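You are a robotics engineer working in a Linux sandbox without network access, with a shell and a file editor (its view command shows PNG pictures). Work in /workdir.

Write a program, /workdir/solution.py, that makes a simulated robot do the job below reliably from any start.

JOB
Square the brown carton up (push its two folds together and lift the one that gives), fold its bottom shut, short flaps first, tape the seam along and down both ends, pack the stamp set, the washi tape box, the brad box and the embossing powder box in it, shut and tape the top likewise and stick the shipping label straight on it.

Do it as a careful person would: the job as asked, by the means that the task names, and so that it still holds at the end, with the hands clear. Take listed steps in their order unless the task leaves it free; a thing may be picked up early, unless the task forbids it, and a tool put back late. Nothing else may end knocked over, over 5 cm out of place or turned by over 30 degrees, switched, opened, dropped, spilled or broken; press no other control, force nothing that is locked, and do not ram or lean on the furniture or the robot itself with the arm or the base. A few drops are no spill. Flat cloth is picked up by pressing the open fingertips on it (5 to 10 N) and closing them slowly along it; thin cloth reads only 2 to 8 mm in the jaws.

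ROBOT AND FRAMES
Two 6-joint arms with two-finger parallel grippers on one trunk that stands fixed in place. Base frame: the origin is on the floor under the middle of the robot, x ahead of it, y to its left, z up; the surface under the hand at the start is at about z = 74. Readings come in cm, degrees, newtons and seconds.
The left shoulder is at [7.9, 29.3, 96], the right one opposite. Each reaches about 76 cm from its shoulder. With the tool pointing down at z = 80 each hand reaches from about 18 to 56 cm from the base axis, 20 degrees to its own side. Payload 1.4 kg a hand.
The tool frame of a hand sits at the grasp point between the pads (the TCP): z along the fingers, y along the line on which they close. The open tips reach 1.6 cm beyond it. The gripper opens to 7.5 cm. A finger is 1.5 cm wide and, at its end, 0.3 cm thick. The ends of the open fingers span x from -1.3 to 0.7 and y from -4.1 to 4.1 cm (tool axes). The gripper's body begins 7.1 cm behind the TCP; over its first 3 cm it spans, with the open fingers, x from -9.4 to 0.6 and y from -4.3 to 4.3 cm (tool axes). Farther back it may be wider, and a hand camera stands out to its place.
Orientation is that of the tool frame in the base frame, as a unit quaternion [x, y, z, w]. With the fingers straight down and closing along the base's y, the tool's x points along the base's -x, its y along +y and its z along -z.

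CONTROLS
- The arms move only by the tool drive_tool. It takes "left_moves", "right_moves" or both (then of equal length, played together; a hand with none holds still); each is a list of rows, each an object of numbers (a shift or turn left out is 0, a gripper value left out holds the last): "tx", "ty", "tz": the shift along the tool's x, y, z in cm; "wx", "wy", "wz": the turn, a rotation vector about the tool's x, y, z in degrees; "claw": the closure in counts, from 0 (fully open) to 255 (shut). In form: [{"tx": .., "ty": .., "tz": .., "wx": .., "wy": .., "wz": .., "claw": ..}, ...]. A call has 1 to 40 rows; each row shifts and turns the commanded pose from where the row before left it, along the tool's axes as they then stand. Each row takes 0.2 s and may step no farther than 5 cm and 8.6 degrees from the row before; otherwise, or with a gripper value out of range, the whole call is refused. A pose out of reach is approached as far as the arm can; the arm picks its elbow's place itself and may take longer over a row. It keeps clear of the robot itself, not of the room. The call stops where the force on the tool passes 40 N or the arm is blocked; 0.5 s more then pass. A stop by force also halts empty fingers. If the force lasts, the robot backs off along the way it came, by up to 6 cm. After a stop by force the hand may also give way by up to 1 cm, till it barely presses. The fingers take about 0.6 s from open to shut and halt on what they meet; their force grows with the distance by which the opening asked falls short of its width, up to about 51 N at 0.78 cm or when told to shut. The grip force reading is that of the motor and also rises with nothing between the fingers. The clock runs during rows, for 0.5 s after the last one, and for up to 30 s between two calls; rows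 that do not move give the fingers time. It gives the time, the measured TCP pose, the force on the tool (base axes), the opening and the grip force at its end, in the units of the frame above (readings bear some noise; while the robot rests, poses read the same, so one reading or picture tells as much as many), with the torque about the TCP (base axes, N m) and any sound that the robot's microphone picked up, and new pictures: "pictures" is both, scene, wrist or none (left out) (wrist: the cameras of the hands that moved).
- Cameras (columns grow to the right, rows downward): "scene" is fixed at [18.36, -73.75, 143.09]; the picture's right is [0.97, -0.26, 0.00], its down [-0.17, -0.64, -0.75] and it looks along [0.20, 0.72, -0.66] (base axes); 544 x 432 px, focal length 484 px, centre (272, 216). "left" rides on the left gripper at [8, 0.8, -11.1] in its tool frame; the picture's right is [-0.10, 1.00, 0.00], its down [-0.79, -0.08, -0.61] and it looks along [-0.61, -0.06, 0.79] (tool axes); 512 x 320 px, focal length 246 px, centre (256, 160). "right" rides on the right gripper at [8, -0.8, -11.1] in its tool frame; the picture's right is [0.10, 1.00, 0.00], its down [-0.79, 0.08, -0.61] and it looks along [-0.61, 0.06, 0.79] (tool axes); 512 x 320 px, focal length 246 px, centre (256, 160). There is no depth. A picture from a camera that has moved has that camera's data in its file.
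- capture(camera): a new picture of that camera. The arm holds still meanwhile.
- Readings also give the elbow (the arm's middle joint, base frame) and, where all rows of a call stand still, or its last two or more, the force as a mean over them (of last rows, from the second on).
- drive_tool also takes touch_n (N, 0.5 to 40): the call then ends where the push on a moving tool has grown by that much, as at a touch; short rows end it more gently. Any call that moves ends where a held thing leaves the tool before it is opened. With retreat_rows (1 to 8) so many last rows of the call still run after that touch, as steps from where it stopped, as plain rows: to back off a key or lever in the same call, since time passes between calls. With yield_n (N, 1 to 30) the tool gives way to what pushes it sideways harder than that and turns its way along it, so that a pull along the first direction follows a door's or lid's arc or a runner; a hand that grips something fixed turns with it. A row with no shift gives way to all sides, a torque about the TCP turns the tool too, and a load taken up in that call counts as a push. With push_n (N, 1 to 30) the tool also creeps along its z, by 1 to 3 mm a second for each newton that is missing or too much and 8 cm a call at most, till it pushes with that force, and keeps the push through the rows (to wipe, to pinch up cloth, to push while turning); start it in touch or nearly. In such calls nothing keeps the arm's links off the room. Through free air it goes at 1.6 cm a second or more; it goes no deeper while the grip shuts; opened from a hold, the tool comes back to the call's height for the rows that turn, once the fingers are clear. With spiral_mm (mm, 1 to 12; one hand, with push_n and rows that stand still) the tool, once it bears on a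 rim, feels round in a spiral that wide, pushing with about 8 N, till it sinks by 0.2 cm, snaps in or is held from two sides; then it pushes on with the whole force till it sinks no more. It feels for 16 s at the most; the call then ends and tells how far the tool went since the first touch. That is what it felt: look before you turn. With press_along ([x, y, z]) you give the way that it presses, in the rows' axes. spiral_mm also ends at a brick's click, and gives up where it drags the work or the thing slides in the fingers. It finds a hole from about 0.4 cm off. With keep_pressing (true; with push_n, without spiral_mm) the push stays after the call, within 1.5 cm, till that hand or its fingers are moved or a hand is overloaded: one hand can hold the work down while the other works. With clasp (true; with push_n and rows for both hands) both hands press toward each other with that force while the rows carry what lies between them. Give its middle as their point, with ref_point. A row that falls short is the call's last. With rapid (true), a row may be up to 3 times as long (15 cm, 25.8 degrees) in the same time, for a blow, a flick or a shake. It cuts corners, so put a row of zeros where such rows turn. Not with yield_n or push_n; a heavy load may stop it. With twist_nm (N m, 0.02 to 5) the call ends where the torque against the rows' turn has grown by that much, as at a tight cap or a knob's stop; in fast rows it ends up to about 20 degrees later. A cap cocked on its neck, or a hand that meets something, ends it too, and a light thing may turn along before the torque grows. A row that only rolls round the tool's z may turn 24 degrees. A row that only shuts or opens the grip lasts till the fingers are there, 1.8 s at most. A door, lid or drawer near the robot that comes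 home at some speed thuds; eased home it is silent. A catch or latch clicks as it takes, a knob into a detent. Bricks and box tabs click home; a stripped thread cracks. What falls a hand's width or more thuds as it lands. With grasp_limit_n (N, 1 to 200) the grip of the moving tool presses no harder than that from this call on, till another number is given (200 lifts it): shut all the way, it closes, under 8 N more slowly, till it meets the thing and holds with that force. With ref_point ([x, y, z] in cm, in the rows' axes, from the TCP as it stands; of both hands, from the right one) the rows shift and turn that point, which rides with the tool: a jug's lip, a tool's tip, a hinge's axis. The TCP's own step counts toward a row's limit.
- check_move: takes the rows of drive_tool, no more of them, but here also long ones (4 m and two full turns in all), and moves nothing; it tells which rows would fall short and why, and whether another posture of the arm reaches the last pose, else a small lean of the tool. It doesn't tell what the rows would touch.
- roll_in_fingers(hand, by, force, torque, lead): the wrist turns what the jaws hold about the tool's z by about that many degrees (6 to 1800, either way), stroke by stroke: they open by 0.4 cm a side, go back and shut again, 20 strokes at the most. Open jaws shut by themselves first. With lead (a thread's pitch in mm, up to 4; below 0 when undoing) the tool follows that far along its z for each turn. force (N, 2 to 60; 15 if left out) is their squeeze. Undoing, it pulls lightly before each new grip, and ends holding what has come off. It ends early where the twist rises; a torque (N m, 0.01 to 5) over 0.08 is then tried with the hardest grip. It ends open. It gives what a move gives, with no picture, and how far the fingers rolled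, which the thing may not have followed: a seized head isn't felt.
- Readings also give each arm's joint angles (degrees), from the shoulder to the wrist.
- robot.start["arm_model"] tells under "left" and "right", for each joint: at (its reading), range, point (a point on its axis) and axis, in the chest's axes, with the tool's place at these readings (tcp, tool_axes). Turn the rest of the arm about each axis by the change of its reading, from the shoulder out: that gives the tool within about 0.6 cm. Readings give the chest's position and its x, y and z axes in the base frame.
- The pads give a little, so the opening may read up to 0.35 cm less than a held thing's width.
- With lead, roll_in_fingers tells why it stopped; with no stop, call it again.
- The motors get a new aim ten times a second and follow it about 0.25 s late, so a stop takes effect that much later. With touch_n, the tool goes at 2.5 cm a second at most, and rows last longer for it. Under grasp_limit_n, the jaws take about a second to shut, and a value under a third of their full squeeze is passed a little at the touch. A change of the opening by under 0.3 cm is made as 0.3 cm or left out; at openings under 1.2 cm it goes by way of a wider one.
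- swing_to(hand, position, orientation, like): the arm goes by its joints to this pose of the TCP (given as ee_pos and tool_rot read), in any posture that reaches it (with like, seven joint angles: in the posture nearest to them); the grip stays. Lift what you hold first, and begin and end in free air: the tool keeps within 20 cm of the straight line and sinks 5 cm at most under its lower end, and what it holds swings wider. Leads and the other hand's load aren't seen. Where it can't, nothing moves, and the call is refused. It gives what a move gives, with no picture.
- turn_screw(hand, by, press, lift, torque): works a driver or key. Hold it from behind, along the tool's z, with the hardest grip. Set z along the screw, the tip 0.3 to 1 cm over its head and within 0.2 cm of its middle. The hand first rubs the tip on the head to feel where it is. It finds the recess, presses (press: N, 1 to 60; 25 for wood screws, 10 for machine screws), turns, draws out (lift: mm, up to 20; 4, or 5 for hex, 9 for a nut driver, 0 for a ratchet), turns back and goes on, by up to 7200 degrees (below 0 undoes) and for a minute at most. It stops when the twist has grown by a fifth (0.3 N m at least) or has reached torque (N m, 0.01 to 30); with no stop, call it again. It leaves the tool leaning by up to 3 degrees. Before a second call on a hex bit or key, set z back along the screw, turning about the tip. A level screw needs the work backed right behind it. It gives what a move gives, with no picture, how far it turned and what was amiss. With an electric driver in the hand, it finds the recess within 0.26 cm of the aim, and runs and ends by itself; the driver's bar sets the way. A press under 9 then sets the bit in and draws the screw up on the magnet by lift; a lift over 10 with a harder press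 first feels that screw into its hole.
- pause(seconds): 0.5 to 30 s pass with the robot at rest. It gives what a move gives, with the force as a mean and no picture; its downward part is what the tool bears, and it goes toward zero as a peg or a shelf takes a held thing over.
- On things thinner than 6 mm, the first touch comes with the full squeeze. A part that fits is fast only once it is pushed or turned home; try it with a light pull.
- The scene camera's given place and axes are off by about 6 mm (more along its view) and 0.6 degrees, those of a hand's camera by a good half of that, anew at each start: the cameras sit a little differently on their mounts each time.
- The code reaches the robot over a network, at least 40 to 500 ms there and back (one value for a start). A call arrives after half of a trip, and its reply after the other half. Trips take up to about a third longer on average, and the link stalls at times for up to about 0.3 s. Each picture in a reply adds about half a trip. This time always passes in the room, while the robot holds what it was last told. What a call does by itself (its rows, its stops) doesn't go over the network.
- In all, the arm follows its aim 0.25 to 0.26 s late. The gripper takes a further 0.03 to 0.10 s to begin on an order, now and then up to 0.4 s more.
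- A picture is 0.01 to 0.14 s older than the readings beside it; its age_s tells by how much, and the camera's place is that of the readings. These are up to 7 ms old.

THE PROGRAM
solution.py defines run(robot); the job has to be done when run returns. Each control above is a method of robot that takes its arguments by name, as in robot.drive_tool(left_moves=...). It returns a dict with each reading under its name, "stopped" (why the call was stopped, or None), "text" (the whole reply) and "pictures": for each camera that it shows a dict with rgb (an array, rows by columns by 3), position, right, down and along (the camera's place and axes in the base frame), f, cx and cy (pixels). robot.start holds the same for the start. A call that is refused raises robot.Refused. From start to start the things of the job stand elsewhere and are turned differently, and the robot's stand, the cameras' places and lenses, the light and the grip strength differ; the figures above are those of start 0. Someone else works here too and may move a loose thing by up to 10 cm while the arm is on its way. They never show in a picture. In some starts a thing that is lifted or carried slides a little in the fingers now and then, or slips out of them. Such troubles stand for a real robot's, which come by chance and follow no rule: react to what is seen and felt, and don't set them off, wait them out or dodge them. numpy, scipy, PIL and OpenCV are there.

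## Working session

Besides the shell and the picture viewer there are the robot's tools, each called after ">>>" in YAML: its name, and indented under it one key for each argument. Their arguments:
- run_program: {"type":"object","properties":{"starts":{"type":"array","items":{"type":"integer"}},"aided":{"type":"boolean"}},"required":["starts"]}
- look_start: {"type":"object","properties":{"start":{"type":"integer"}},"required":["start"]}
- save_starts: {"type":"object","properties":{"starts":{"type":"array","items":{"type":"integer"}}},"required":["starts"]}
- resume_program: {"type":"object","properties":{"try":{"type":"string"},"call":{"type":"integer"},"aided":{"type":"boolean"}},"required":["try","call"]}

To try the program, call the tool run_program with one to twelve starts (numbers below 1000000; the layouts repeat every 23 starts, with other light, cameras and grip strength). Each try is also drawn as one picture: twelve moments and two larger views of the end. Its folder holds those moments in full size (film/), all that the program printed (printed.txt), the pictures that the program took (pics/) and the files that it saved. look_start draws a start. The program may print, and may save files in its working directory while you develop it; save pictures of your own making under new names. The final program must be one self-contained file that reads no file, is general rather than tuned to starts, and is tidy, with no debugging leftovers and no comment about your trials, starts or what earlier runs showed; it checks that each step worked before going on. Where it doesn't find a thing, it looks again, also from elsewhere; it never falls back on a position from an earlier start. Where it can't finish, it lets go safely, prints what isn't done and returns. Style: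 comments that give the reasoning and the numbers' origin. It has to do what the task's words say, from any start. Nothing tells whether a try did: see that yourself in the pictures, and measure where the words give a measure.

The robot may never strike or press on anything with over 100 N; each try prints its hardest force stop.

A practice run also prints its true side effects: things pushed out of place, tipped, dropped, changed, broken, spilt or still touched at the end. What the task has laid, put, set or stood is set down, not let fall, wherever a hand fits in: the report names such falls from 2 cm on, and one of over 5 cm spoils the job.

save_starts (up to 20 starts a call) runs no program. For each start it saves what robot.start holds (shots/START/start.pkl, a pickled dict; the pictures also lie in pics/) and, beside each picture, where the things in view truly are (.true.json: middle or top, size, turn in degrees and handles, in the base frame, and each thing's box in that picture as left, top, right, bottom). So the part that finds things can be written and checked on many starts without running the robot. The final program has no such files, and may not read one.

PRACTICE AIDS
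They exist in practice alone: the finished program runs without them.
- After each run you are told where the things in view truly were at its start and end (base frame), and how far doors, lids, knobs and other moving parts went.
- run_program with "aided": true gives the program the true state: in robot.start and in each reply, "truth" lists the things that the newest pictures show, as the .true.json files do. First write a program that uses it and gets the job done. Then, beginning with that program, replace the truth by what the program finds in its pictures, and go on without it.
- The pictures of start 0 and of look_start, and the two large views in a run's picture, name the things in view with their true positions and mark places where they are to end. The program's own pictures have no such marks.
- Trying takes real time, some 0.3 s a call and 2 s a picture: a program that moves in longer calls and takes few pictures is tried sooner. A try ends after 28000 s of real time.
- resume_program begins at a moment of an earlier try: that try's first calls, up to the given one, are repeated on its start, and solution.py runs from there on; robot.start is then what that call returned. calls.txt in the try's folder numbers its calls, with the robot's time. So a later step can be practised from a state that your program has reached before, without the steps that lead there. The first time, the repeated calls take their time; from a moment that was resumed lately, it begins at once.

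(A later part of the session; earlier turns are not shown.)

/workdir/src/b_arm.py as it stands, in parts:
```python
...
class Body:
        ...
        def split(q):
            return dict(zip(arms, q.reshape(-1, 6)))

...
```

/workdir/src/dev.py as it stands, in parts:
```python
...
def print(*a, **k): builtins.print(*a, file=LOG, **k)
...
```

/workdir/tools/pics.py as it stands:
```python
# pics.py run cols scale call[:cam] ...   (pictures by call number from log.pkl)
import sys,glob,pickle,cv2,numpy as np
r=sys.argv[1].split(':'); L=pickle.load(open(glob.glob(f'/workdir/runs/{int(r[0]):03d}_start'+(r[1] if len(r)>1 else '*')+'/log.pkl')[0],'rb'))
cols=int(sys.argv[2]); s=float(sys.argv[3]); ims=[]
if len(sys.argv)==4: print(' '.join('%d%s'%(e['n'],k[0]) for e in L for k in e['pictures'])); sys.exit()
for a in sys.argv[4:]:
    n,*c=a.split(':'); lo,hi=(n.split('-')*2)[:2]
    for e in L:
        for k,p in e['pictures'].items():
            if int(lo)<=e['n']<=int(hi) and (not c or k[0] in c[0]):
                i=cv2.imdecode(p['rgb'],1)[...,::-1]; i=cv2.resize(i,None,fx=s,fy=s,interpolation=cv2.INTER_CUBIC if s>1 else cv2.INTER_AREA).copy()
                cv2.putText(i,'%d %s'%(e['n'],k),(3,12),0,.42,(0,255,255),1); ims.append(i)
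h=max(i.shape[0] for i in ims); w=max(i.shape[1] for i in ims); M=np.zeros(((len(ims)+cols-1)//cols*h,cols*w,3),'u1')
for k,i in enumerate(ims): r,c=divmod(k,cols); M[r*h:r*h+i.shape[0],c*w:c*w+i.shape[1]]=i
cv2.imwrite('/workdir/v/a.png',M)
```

```bash
cd /workdir && python tools/pics.py 121:29 3 0.9 507-530 | tail -3
```

```text
(no output)
```

View /workdir/v/a.png

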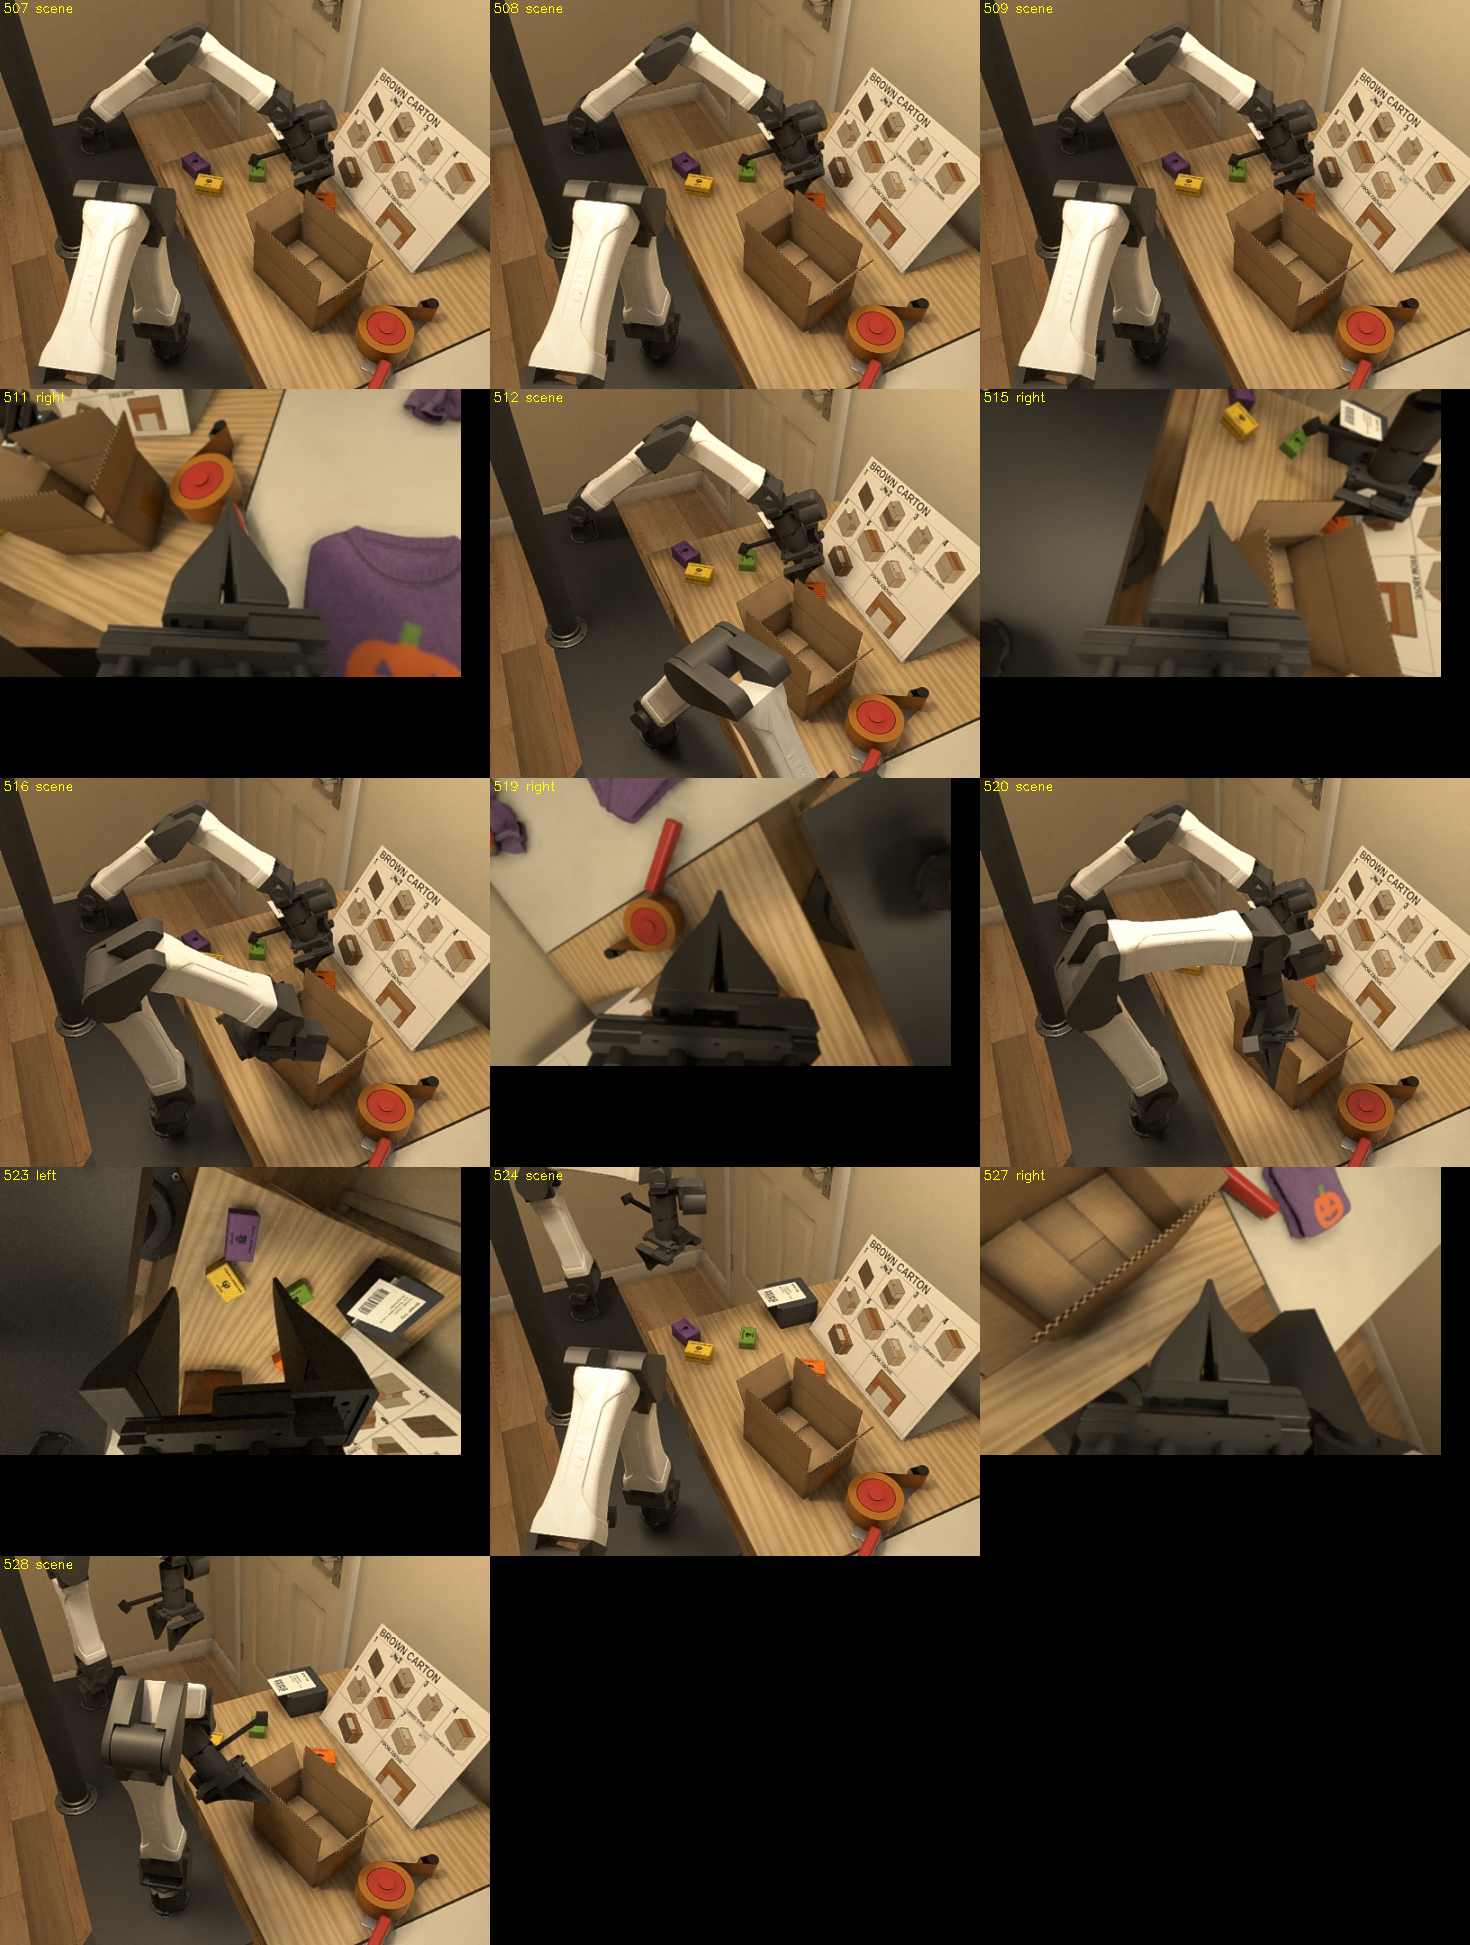

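```bash
cd /workdir && sed -n 1,295p src/d_see.py | sed -n 1,175p; sed -n 1,75p src/c_things.py
```

```text
# -------------------------------------------------------------------- seeing

# Each colour is a polygon of (log red/green, log blue/green), which shadows hardly change.
COLOURS = {
    "stamp set": ((0.56, -0.68), (0.8, -0.72), (1.15, -1.2), (1.3, -3), (0.8, -3), (0.71, -1.4), (0.63, -1)),
    "washi tape box": ((0.15, 0.04), (0.8, -0.03), (0.9, 0.9), (0.15, 0.9)),
    "brad box": ((-0.6, -0.55), (0.04, -0.55), (0, -0.8), (0.12, -1.4), (0.2, -3), (-0.6, -3)),
    "embossing powder box": ((0.06, -0.72), (0.23, -0.72), (0.35, -1), (0.5, -1.5), (0.6, -3), (0.22, -3), (0.14, -1.4)),
    "red": ((0.66, -0.05), (2.5, -0.05), (2.5, -0.9), (1, -0.85), (0.66, -0.5)),
    "tape": ((0.42, -0.85), (0.58, -0.8), (0.7, -1.4), (0.75, -2), (0.55, -2), (0.48, -1.3)),
    "white": ((-0.2, 0.1), (0.12, 0.1), (0.19, -0.3), (-0.2, -0.3)),
}
SPOKES = ring(O, 1)[:, :2]
BEARINGS = 16  # directions in which edges are told apart


@functools.lru_cache(maxsize=None)
def colour_table():
    table = np.zeros((256, 256), np.uint8)
    for k, polygon in enumerate(COLOURS.values()):
        cv2.fillPoly(table, [np.round(40 * np.array(polygon) + 128).astype(np.int32)], k + 1)
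    return table


def find_ridges(rgb):
    """For each bearing, the crests of the brightness and colour steps that run that way (0 to 255)."""
    log = np.log(rgb.astype(np.float32) + 20)
    channels = [log.mean(2), 0.7 * (log[..., 0] - log[..., 2])]
    y, x = np.mgrid[-8:9, -8:9]
    angles, steps, ridges = np.arange(BEARINGS) * 180 / BEARINGS, [], []
    for angle in angles:
        t, n = x * cos(angle) + y * sin(angle), y * cos(angle) - x * sin(angle)
        kernel = n * np.exp(-t * t / 28 - n * n / 1.8)
        steps.append(cv2.magnitude(*(cv2.filter2D(c, -1, kernel / (kernel * n).sum()) for c in channels)))
    strongest = np.max(steps, axis=0)
    for angle, step in zip(angles, steps):
        def beside(image, by):
            return [cv2.warpAffine(image, np.array([[1, 0, -k * sin(angle)], [0, 1, k * cos(angle)]]), step.shape[::-1])
                    for k in (by, -by)]

        # Wood grain has more of the same on both sides; an edge of the card is plain on one side at least.
        grain = np.minimum(*beside(cv2.GaussianBlur(step, (0, 0), 2.2), 7))
        crest = (step >= np.maximum(*beside(step, 1))) & (step > 0.7 * strongest)
        strength = np.maximum(step - 1.6 * grain - 0.002, 0)
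        ridges.append((255 * crest * np.tanh(strength / 0.018)).astype(np.uint8))
    return ridges


class View:
    """One picture, with the way from the calibration to its camera's pose."""

    def __init__(self, picture, owner, arms):
        self.owner, self.rgb, self.f = owner, np.asarray(picture["rgb"]), picture["f"]
        self.middle, self.size = V(picture["cx"], picture["cy"]) - 0.5, V(*self.rgb.shape[1::-1])
        u, _, v = np.linalg.svd(np.column_stack([picture[k] for k in ("right", "down", "along")]))
        self.mount = V(*picture["position"]), u @ v
        self.arms = {arm: (arm.q.copy(), arm.width, arm.cargo) for arm in arms}
        if owner in self.arms:
            p, R = forward(owner.sign, owner.reading)
            self.mount = R.T @ (self.mount[0] - p), R.T @ self.mount[1]
        log = np.log(cv2.GaussianBlur(self.rgb.astype(np.float32), (0, 0), 0.7) + 4)
        chroma = np.clip(40 * (log[..., [0, 2]] - log[..., [1]]) + 128.5, 0, 255).astype(np.uint8)
        self.colours = colour_table()[chroma[..., 1], chroma[..., 0]]
        light = log.max(2)
        self.colours[light < np.where(self.colours == len(COLOURS), np.log(130), np.log(22))] = 0
        self._blobs, self._ridges = {}, {}
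        self.update()

    def pose(self, error):
        """The camera's true pose for these errors; their last six are its own turn and shift."""
        p, R = self.mount[0] + error[-3:], turn(error[-6:-3]) @ self.mount[1]
        if self.owner in self.arms:
            o, Q = self.owner.pose(self.arms[self.owner][0], error)
            return o + Q @ p, Q @ R
        return p, R

    def update(self):
        """Take over the present calibration, and mask the picture's rim and the robot."""
        self.eye = self.pose(self.owner.error)
        mask = np.ones(self.rgb.shape[:2], np.uint8)
        mask[2:-2, 2:-2] = 0
        for arm, (q, width, cargo) in self.arms.items():
            p, R = arm.pose(q)
            slack = 0.15 if arm is self.owner else 0.9
            for side, pair in itertools.product((1, -1), zip(FINGER, FINGER[1:])):
                self.cover(mask, p + V(*[(x, side * (width / 2 + y), z) for z, back, thick in pair
                                         for x in (0.7 + slack, back - slack) for y in (-slack, thick + slack)]) @ R.T)
            balls = arm.balls(q, width, cargo=NOTHING)
            balls = balls[(balls[:, 3] > 0) & (self.depth(balls[:, :3]) > balls[:, 3] + 3)]
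            for ball, centre in zip(balls, self.project(balls[:, :3])):
                radius = (1.25 * ball[3] + slack) * self.f / self.depth(ball[:3])
                cv2.circle(mask, tuple(centre.astype(int).tolist()), int(radius), 1, -1)
        if self.owner not in self.arms:
            for box in [Box((-4, 0, 84), np.eye(3), (40, 88, 4)), Box((7, -30, 98), np.eye(3), (11, 10, 26))]:
                self.cover(mask, box.corners())
        self.hidden = cv2.dilate(mask, np.ones((5, 5)))

    def cover(self, mask, points):
        if self.depth(points).min() > 1:
            cv2.fillConvexPoly(mask, cv2.convexHull(self.project(points).astype(np.int32)), 1)

    def depth(self, points):
        return (points - self.eye[0]) @ self.eye[1][:, 2]

    def project(self, points, eye=None):
        p, R = eye or self.eye
        d = (points - p) @ R
        return d[..., :2] / np.maximum(d[..., 2:], 1) * self.f + self.middle

    def on_plane(self, pixels, z):
        rays = np.insert((pixels - self.middle) / self.f, 2, 1, axis=-1) @ self.eye[1].T
        return self.eye[0] + rays * (z - self.eye[0][2]) / np.minimum(rays[..., 2:], -0.05)

    def index(self, pixels):
        u, v = np.moveaxis(np.clip(pixels + 0.5, 0, self.size - 1).astype(int), -1, 0)
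        return v, u

    def sees(self, pixels):
        return self.hidden[self.index(pixels)] == 0

    def shows(self, colour, points):
        """Which of the points are in view and of that colour."""
        pixels = self.project(points)
        return self.sees(pixels) & (self.colours[self.index(pixels)] == list(COLOURS).index(colour) + 1)

    def blobs(self, colour):
        """The convex outlines of the patches of a colour."""
        if colour not in self._blobs:
            mask = (self.colours == list(COLOURS).index(colour) + 1).astype(np.uint8)
            for operation in (cv2.MORPH_CLOSE, cv2.MORPH_OPEN):
                mask = cv2.morphologyEx(mask, operation, np.ones((3, 3)))
            contours = cv2.findContours(mask, cv2.RETR_EXTERNAL, cv2.CHAIN_APPROX_SIMPLE)[0]
            hulls = [(cv2.convexHull(c)[:, 0].astype(float), cv2.contourArea(c)) for c in contours]
            self._blobs[colour] = [hull for hull, filled in hulls if filled > max(25, 0.5 * area(hull))]
        return self._blobs[colour]

    def sight(self, colour, points, within):
        """The patch that best matches these points of a thing, no more than so many cm off."""
        if self.depth(points).min() < 4:
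            return None
        pixels = self.project(points)
        expected, reach = area(pixels), within * self.f / self.depth(points).mean()
        found = []
        for blob in self.blobs(colour):
            tips = blob[np.argmax(blob @ SPOKES.T, axis=0)]
            valid, ratio = self.sees(tips), area(blob) / expected
            off = ((tips - pixels[np.argmax(pixels @ SPOKES.T, axis=0)]) * SPOKES).sum(1)[valid]
            if valid.sum() >= 8 and (0.55 if valid.all() else 0.25) < ratio < 1.7 and np.abs(off).max() < reach:
                found.append((np.abs(off).mean(), (tips * SPOKES).sum(1), valid))
        return Sight(self, colour, *min(found, key=lambda f: f[0])[1:]) if found else None

    def ridges(self, blur):
        """For each bearing, how near a sharp straight edge is: 1 on it, 0 from `blur` pixels off."""
        if blur in self._ridges:
            return self._ridges[blur]
        maps = []
        for ridge in find_ridges(self.rgb) if blur == 1 else self.ridges(1):
            for k in range(blur - 1):
                wider = cv2.dilate(ridge, cv2.getStructuringElement((cv2.MORPH_CROSS, cv2.MORPH_RECT)[k % 2], (3, 3)))
                ridge = cv2.max(ridge, cv2.subtract(wider, 255 // blur))
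            maps.append(ridge)
        return self._ridges.setdefault(blur, np.array(maps))

    def along(self, maps, pieces):
        """How well each piece lies on an edge, from -0.2 to 0.8; 0 where it is not in view."""
        a, b = np.moveaxis(self.project(pieces), -2, 0)
        d = b - a
        bearing = np.round(np.arctan2(d[..., 1], d[..., 0]) * BEARINGS / np.pi).astype(int) % BEARINGS
        v, u = self.index((a + b) / 2)
        seen = (self.hidden[v, u] == 0) & (np.abs(d).max(-1) > 2)
        return (maps[bearing, v, u] / 255 - 0.2) * seen, seen




# -------------------------------------------------------------------- things

# Sizes in cm of the four boxes, in the order in which they are packed.
GOODS = {"stamp set": (7.8, 4.8, 3.0), "washi tape box": (7.2, 4.6, 3.8), "brad box": (6.4, 4.2, 2.4),
         "embossing powder box": (6.8, 4.4, 3.4)}
# The tape gun's frame: x from the handle to the roller, y to the blade's side, z along the roll's axle.
ROLL, ROLLER, GUN_HEIGHT = V(3.8, 0.9, 0), V(14.15, -5.05, 0), 2.9
LABEL_HEIGHT = 7.5
# The carton between its creases: width, length, height; its flaps' reach and the card's thickness.
WIDTH, LENGTH, HEIGHT, FLAP, CARD = 14.0, 20.0, 9.6, 7.1, 0.35


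def ring(centre, radius):
    angles = np.arange(0, 360, 15)
    return centre + radius * np.c_[cos(angles), sin(angles), 0 * angles]


class Thing:
    """A rigid thing: its pose, the convex one-coloured parts it is seen by, and the boxes it fills."""

    def __init__(self, name, height, parts, solids):
        self.name, self.height, self.parts, self.solids = name, height, parts, solids
        self.p = self.R = None

    def on_table(self, x):
        return V(x[0], x[1], TABLE + self.height), Rz(x[2])

    def place(self):
        return V(*self.p[:2], heading(self.R))

    def boxes(self):
        return [Box(self.p + self.R @ V(*centre), self.R, size) for centre, size in self.solids]


def make_things():
    things = [Thing(name, size[2] / 2, [(name, CUBE * size)], [(O, size)]) for name, size in GOODS.items()]
    handle = V(-8.65, -1.85, -0.1) + CUBE * (12.7, 2.05, 3.35)
    things.append(Thing("tape gun", GUN_HEIGHT, [("red", ring(ROLL + 2.65 * Z, 3.75)), ("red", handle)],
                        [((-8.7, -1.8, 0), (13, 2.3, 3.6)), (ROLL, (9.8, 9.8, 5.6)), ((12, -3, 0), (6.5, 6, 5.6))]))
    things.append(Thing("label", LABEL_HEIGHT, [("white", CUBE * (11.4, 7.6, 0))],
                        [(O, (11.4, 7.6, 0.2)), ((2.6, 0, -3.8), (11.8, 12, 7.5))]))
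    return {thing.name: thing for thing in things}


def cut_up(start, side):
    """A straight edge as pieces of about 2 cm."""
    cuts = start + np.linspace(0.03, 0.97, round(norm(side) / 2) + 1)[:, None] * side
    return list(zip(cuts, cuts[1:]))


class Carton:
    """The carton's frame: x across, y along, z to the end in hand, from the middle of its four walls.

    Walls and flaps count +x, +y, -x, -y; flaps[0] are those at +z. Flap angles count inward from
    the wall's plane, and `shear` is the angle between the walls: 90 when it is square.
    """

    def __init__(self, p, R, shear=90.0):
        self.p, self.R, self.shear, self.flaps = p, R, shear, np.zeros((2, 4))

    def panels(self):
        """The walls, then the flaps, in the card's middle: each a corner and its two sides."""
        across = WIDTH / 2 * V(sin(self.shear), -cos(self.shear), 0)
        corners = [i * across + j * LENGTH / 2 * Y for i, j in ((1, -1), (1, 1), (-1, 1), (-1, -1), (1, -1))]
        walls, flaps = [], [[], []]
        for k, (a, b) in enumerate(zip(corners, corners[1:])):
            along = unit(b - a)
            out = np.cross(along, Z)
            walls.append([a + out * CARD / 2 - HEIGHT / 2 * Z, b - a, HEIGHT * Z])
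            slot = 0.35 * along
            for end, up in enumerate((Z, -Z)):
                c, s = cos(self.flaps[end, k]), sin(self.flaps[end, k])
                hinge = a + slot + (HEIGHT / 2 - 0.4 * (k % 2)) * up
```

```bash
cd /workdir && ls runs | tail -30 | tr '\n' ' '; grep -m12 "roll" runs/121_start26/log.txt | cut -c1-150; cat > /tmp/rim.py <<'E'
import re,glob,sys
for f in sorted(glob.glob('runs/12[1]_*/log.txt')+glob.glob('runs/111_*/log.txt')):
    seq=[];on=False
    for l in open(f):
        m=re.search(r'roll \((.*?)\) \[(.*?)\]',l)
        if m:
            k=[float(x) for x in re.findall(r'-?\d+\.?\d*(?:e-?\d+)?',m[1].replace('np.float64',''))]; p=[float(x) for x in m[2].replace(',',' ').split()]
            if k[0]==3 and k[2]==-15: on=True;seq=[]
            if on: seq.append('%.1f/%.1f'%(p[1],p[2]))
            if on and k[2]==-22: on=False; print(f[5:17],' '.join(seq))
E
python /tmp/rim.py
```

```text
111_start18 111_start19 111_start9 112_start12 113_start12 114_start16 115_start19 116_start9 117_start9 118_start19 119_start19 120_start19 121_start20 121_start21 121_start22 121_start23 121_start26 121_start27 121_start29 121_start31 121_start32 121_start35 121_start36 121_start38 122_start22 123_start22 124_start22 125_start31 126_start31 127_start22 #287 roll (-11.5 -5.6 20 4) [0.2 -12.6 -6.1] 
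#288 roll (-12.6 -3.2 20 6.0 -1) [-0.2 -12.7 -3.2] 
#289 roll (-12.6 -0.5 20 4 -1) [-0.1 -12.3 -0.3] 
#290 roll (-12.6 0.2 20 3 -0.5) [-0.4 -10.7 1.0] 
#291 roll (-11.9 0.8 20 3 -0.5) [-0.1 -8.0 2.2] 
#292 roll (-8.0 1.9 20 0.5 6) [-0.1 -7.5 1.3] 
#293 roll (-7 1.3 15 1 6) [0.1 -6.1 1.2] 
#294 roll (-3.5 1.2 5 1 6) [0.1 -2.8 1.2] 
#298 roll (0 1.2 -5 1 6) [0.1 0.9 1.2] 
#299 roll (3 1.2 -15 1 6) [0.3 3.6 1.3] 
#300 roll (6 1.3 -33 1 6) [0.5 6.8 1.3] 
#301 roll (9.5 1.3 -55 1 6) [0.2 12.3 -2.0] 
111_start10/ 3.7/1.5 6.6/1.5 12.5/-1.7 11.6/-3.3 11.2/-4.1 11.1/-4.6 10.2/-3.5 10.2/-5.3 14.6/5.2
111_start10/ 3.6/1.9 6.3/1.8 9.5/1.8 10.3/1.5 11.9/0.3 11.9/-0.8 11.8/-1.5 11.5/-3.3 11.5/-5.7 14.4/5.2
111_start11/ 3.7/1.5 6.6/1.4 12.0/-1.1 11.5/-2.8 11.5/-3.6 11.4/-4.2 10.4/-3.3 10.4/-5.4 14.7/5.1
111_start11/ 3.5/1.7 6.4/1.7 11.6/-0.6 11.3/-2.2 11.3/-3.6 10.5/-4.0 10.6/-5.7 14.4/5.0
111_start16/ 3.7/1.4 6.4/1.3 9.8/1.2 11.3/0.1 11.8/-1.2 11.8/-1.7 10.7/-2.8 10.7/-5.1 14.8/5.1
111_start17/ 3.9/2.1 6.7/2.0 10.0/1.8 10.3/1.6 12.1/0.2 12.2/-1.0 11.7/-3.3 11.7/-5.6 15.0/4.9
111_start17/ 3.5/1.9 6.4/1.8 9.7/1.7 10.9/1.1 12.1/0.1 12.0/-0.8 12.0/-1.3 12.2/-3.3 12.2/-5.7 14.7/5.3
111_start19/ 3.6/2.1 6.7/1.9 9.5/1.8 10.0/1.6 11.9/0.2 11.8/-0.7 11.8/-1.2 6.4/-0.6 6.2/-2.9 14.6/5.2
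111_start19/ 4.0/2.1 6.5/2.0 12.4/-0.5 11.8/-2.3 10.8/-2.4 9.7/-2.9 8.6/-3.7 3.4/-1.2 3.4/-3.2 14.7/5.1
111_start19/ 3.7/1.7 6.7/1.6 12.0/-1.7 11.3/-3.3 11.4/-4.6 10.3/-3.5 10.3/-5.3 14.7/4.9
111_start19/ 4.2/1.6 6.6/1.5 11.9/-0.9 11.4/-2.4 11.6/-3.8 10.4/-3.3 10.5/-5.0 14.6/5.0
111_start9/l 3.6/1.6 6.6/1.4 10.0/1.3 10.6/1.2 11.1/1.1 12.4/-0.2 12.3/-1.3 11.8/-3.3 11.8/-5.6 14.5/5.0
121_start20/ 3.4/1.8 6.6/1.7 11.4/-0.9 11.1/-2.8 11.3/-4.0 10.0/-3.7 10.0/-5.6 14.3/4.8
121_start20/ 3.6/1.7 6.6/1.8 11.6/-0.1 11.4/-2.2 11.5/-3.2 9.7/-3.4 9.7/-5.0 14.3/4.7
121_start21/ 3.7/1.8 6.5/1.6 11.7/-0.5 11.5/-2.2 11.8/-3.3 11.4/-3.5 11.4/-5.6 14.8/5.1
121_start22/ 3.5/1.6 6.5/1.6 12.1/-1.9 11.4/-3.8 11.0/-4.8 10.4/-3.7 10.5/-5.6 14.7/4.9
121_start23/ 3.3/1.6 6.3/1.5 11.3/-0.1 11.3/-1.6 11.6/-2.7 11.1/-3.0 11.1/-5.4 14.5/5.2
121_start23/ 3.3/1.6 6.0/1.6 9.5/1.5 10.7/0.9 11.7/-0.0 11.8/-1.1 11.8/-1.5 11.4/-3.3 11.3/-5.6 14.3/5.3
121_start26/ 3.6/1.3 6.8/1.3 12.3/-2.0 11.3/-3.6 11.0/-4.6 11.0/-4.9 5.4/-1.2 5.5/-3.3 14.5/5.1
121_start27/ 3.1/1.6 6.6/1.6 9.6/1.4 11.1/-0.2 11.2/-3.0 10.6/-4.8 10.6/-7.0 15.1/3.0
121_start27/ 3.8/2.0 6.5/2.0 11.7/-1.0 11.2/-2.6 11.3/-3.7 6.9/-2.1 6.8/-4.0 14.7/5.1
121_start29/ 3.9/1.4 6.3/1.3 11.4/-0.2 11.8/-1.9 11.7/-3.0 10.9/-3.1 11.0/-5.5 14.6/5.2
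121_start32/ 3.7/1.5 6.8/1.3 10.1/1.4 11.3/0.5 12.0/-0.2 12.0/-1.2 12.0/-1.6 11.2/-3.1 11.1/-5.3 14.6/5.2
121_start32/ 3.8/1.5 6.7/1.5 11.6/-0.6 11.5/-2.0 11.7/-3.0 11.8/-3.5 10.8/-3.6 10.8/-5.2 14.5/5.3
121_start32/ 3.9/1.7 6.8/1.5 11.7/0.1 11.8/-1.3 12.1/-2.6 12.6/-3.5 12.6/-5.7 14.4/5.3
121_start35/ 3.7/1.3 6.5/1.2 10.7/0.6 11.3/-0.9 11.5/-2.0 11.5/-2.6 10.2/-2.8 10.3/-5.1 14.6/5.2
121_start35/ 3.5/1.4 6.4/1.2 9.8/1.2 10.6/0.5 11.8/-0.3 11.6/-1.3 11.5/-1.7 11.2/-3.2 11.2/-5.7 14.4/5.1
121_start36/ 3.8/1.5 6.8/1.5 11.4/-0.0 11.5/-1.8 11.7/-2.6 11.7/-3.1 11.6/-3.1 11.7/-5.5 14.8/5.1
121_start36/ 3.9/1.5 6.4/1.6 10.6/0.9 11.6/-1.0 11.9/-1.7 11.8/-2.2 11.9/-3.0 11.9/-5.5 14.8/5.1
121_start38/ 3.6/1.5 6.8/1.5 11.7/-1.3 11.4/-2.8 11.4/-4.0 6.0/-1.1 6.0/-3.1 14.7/5.0
```

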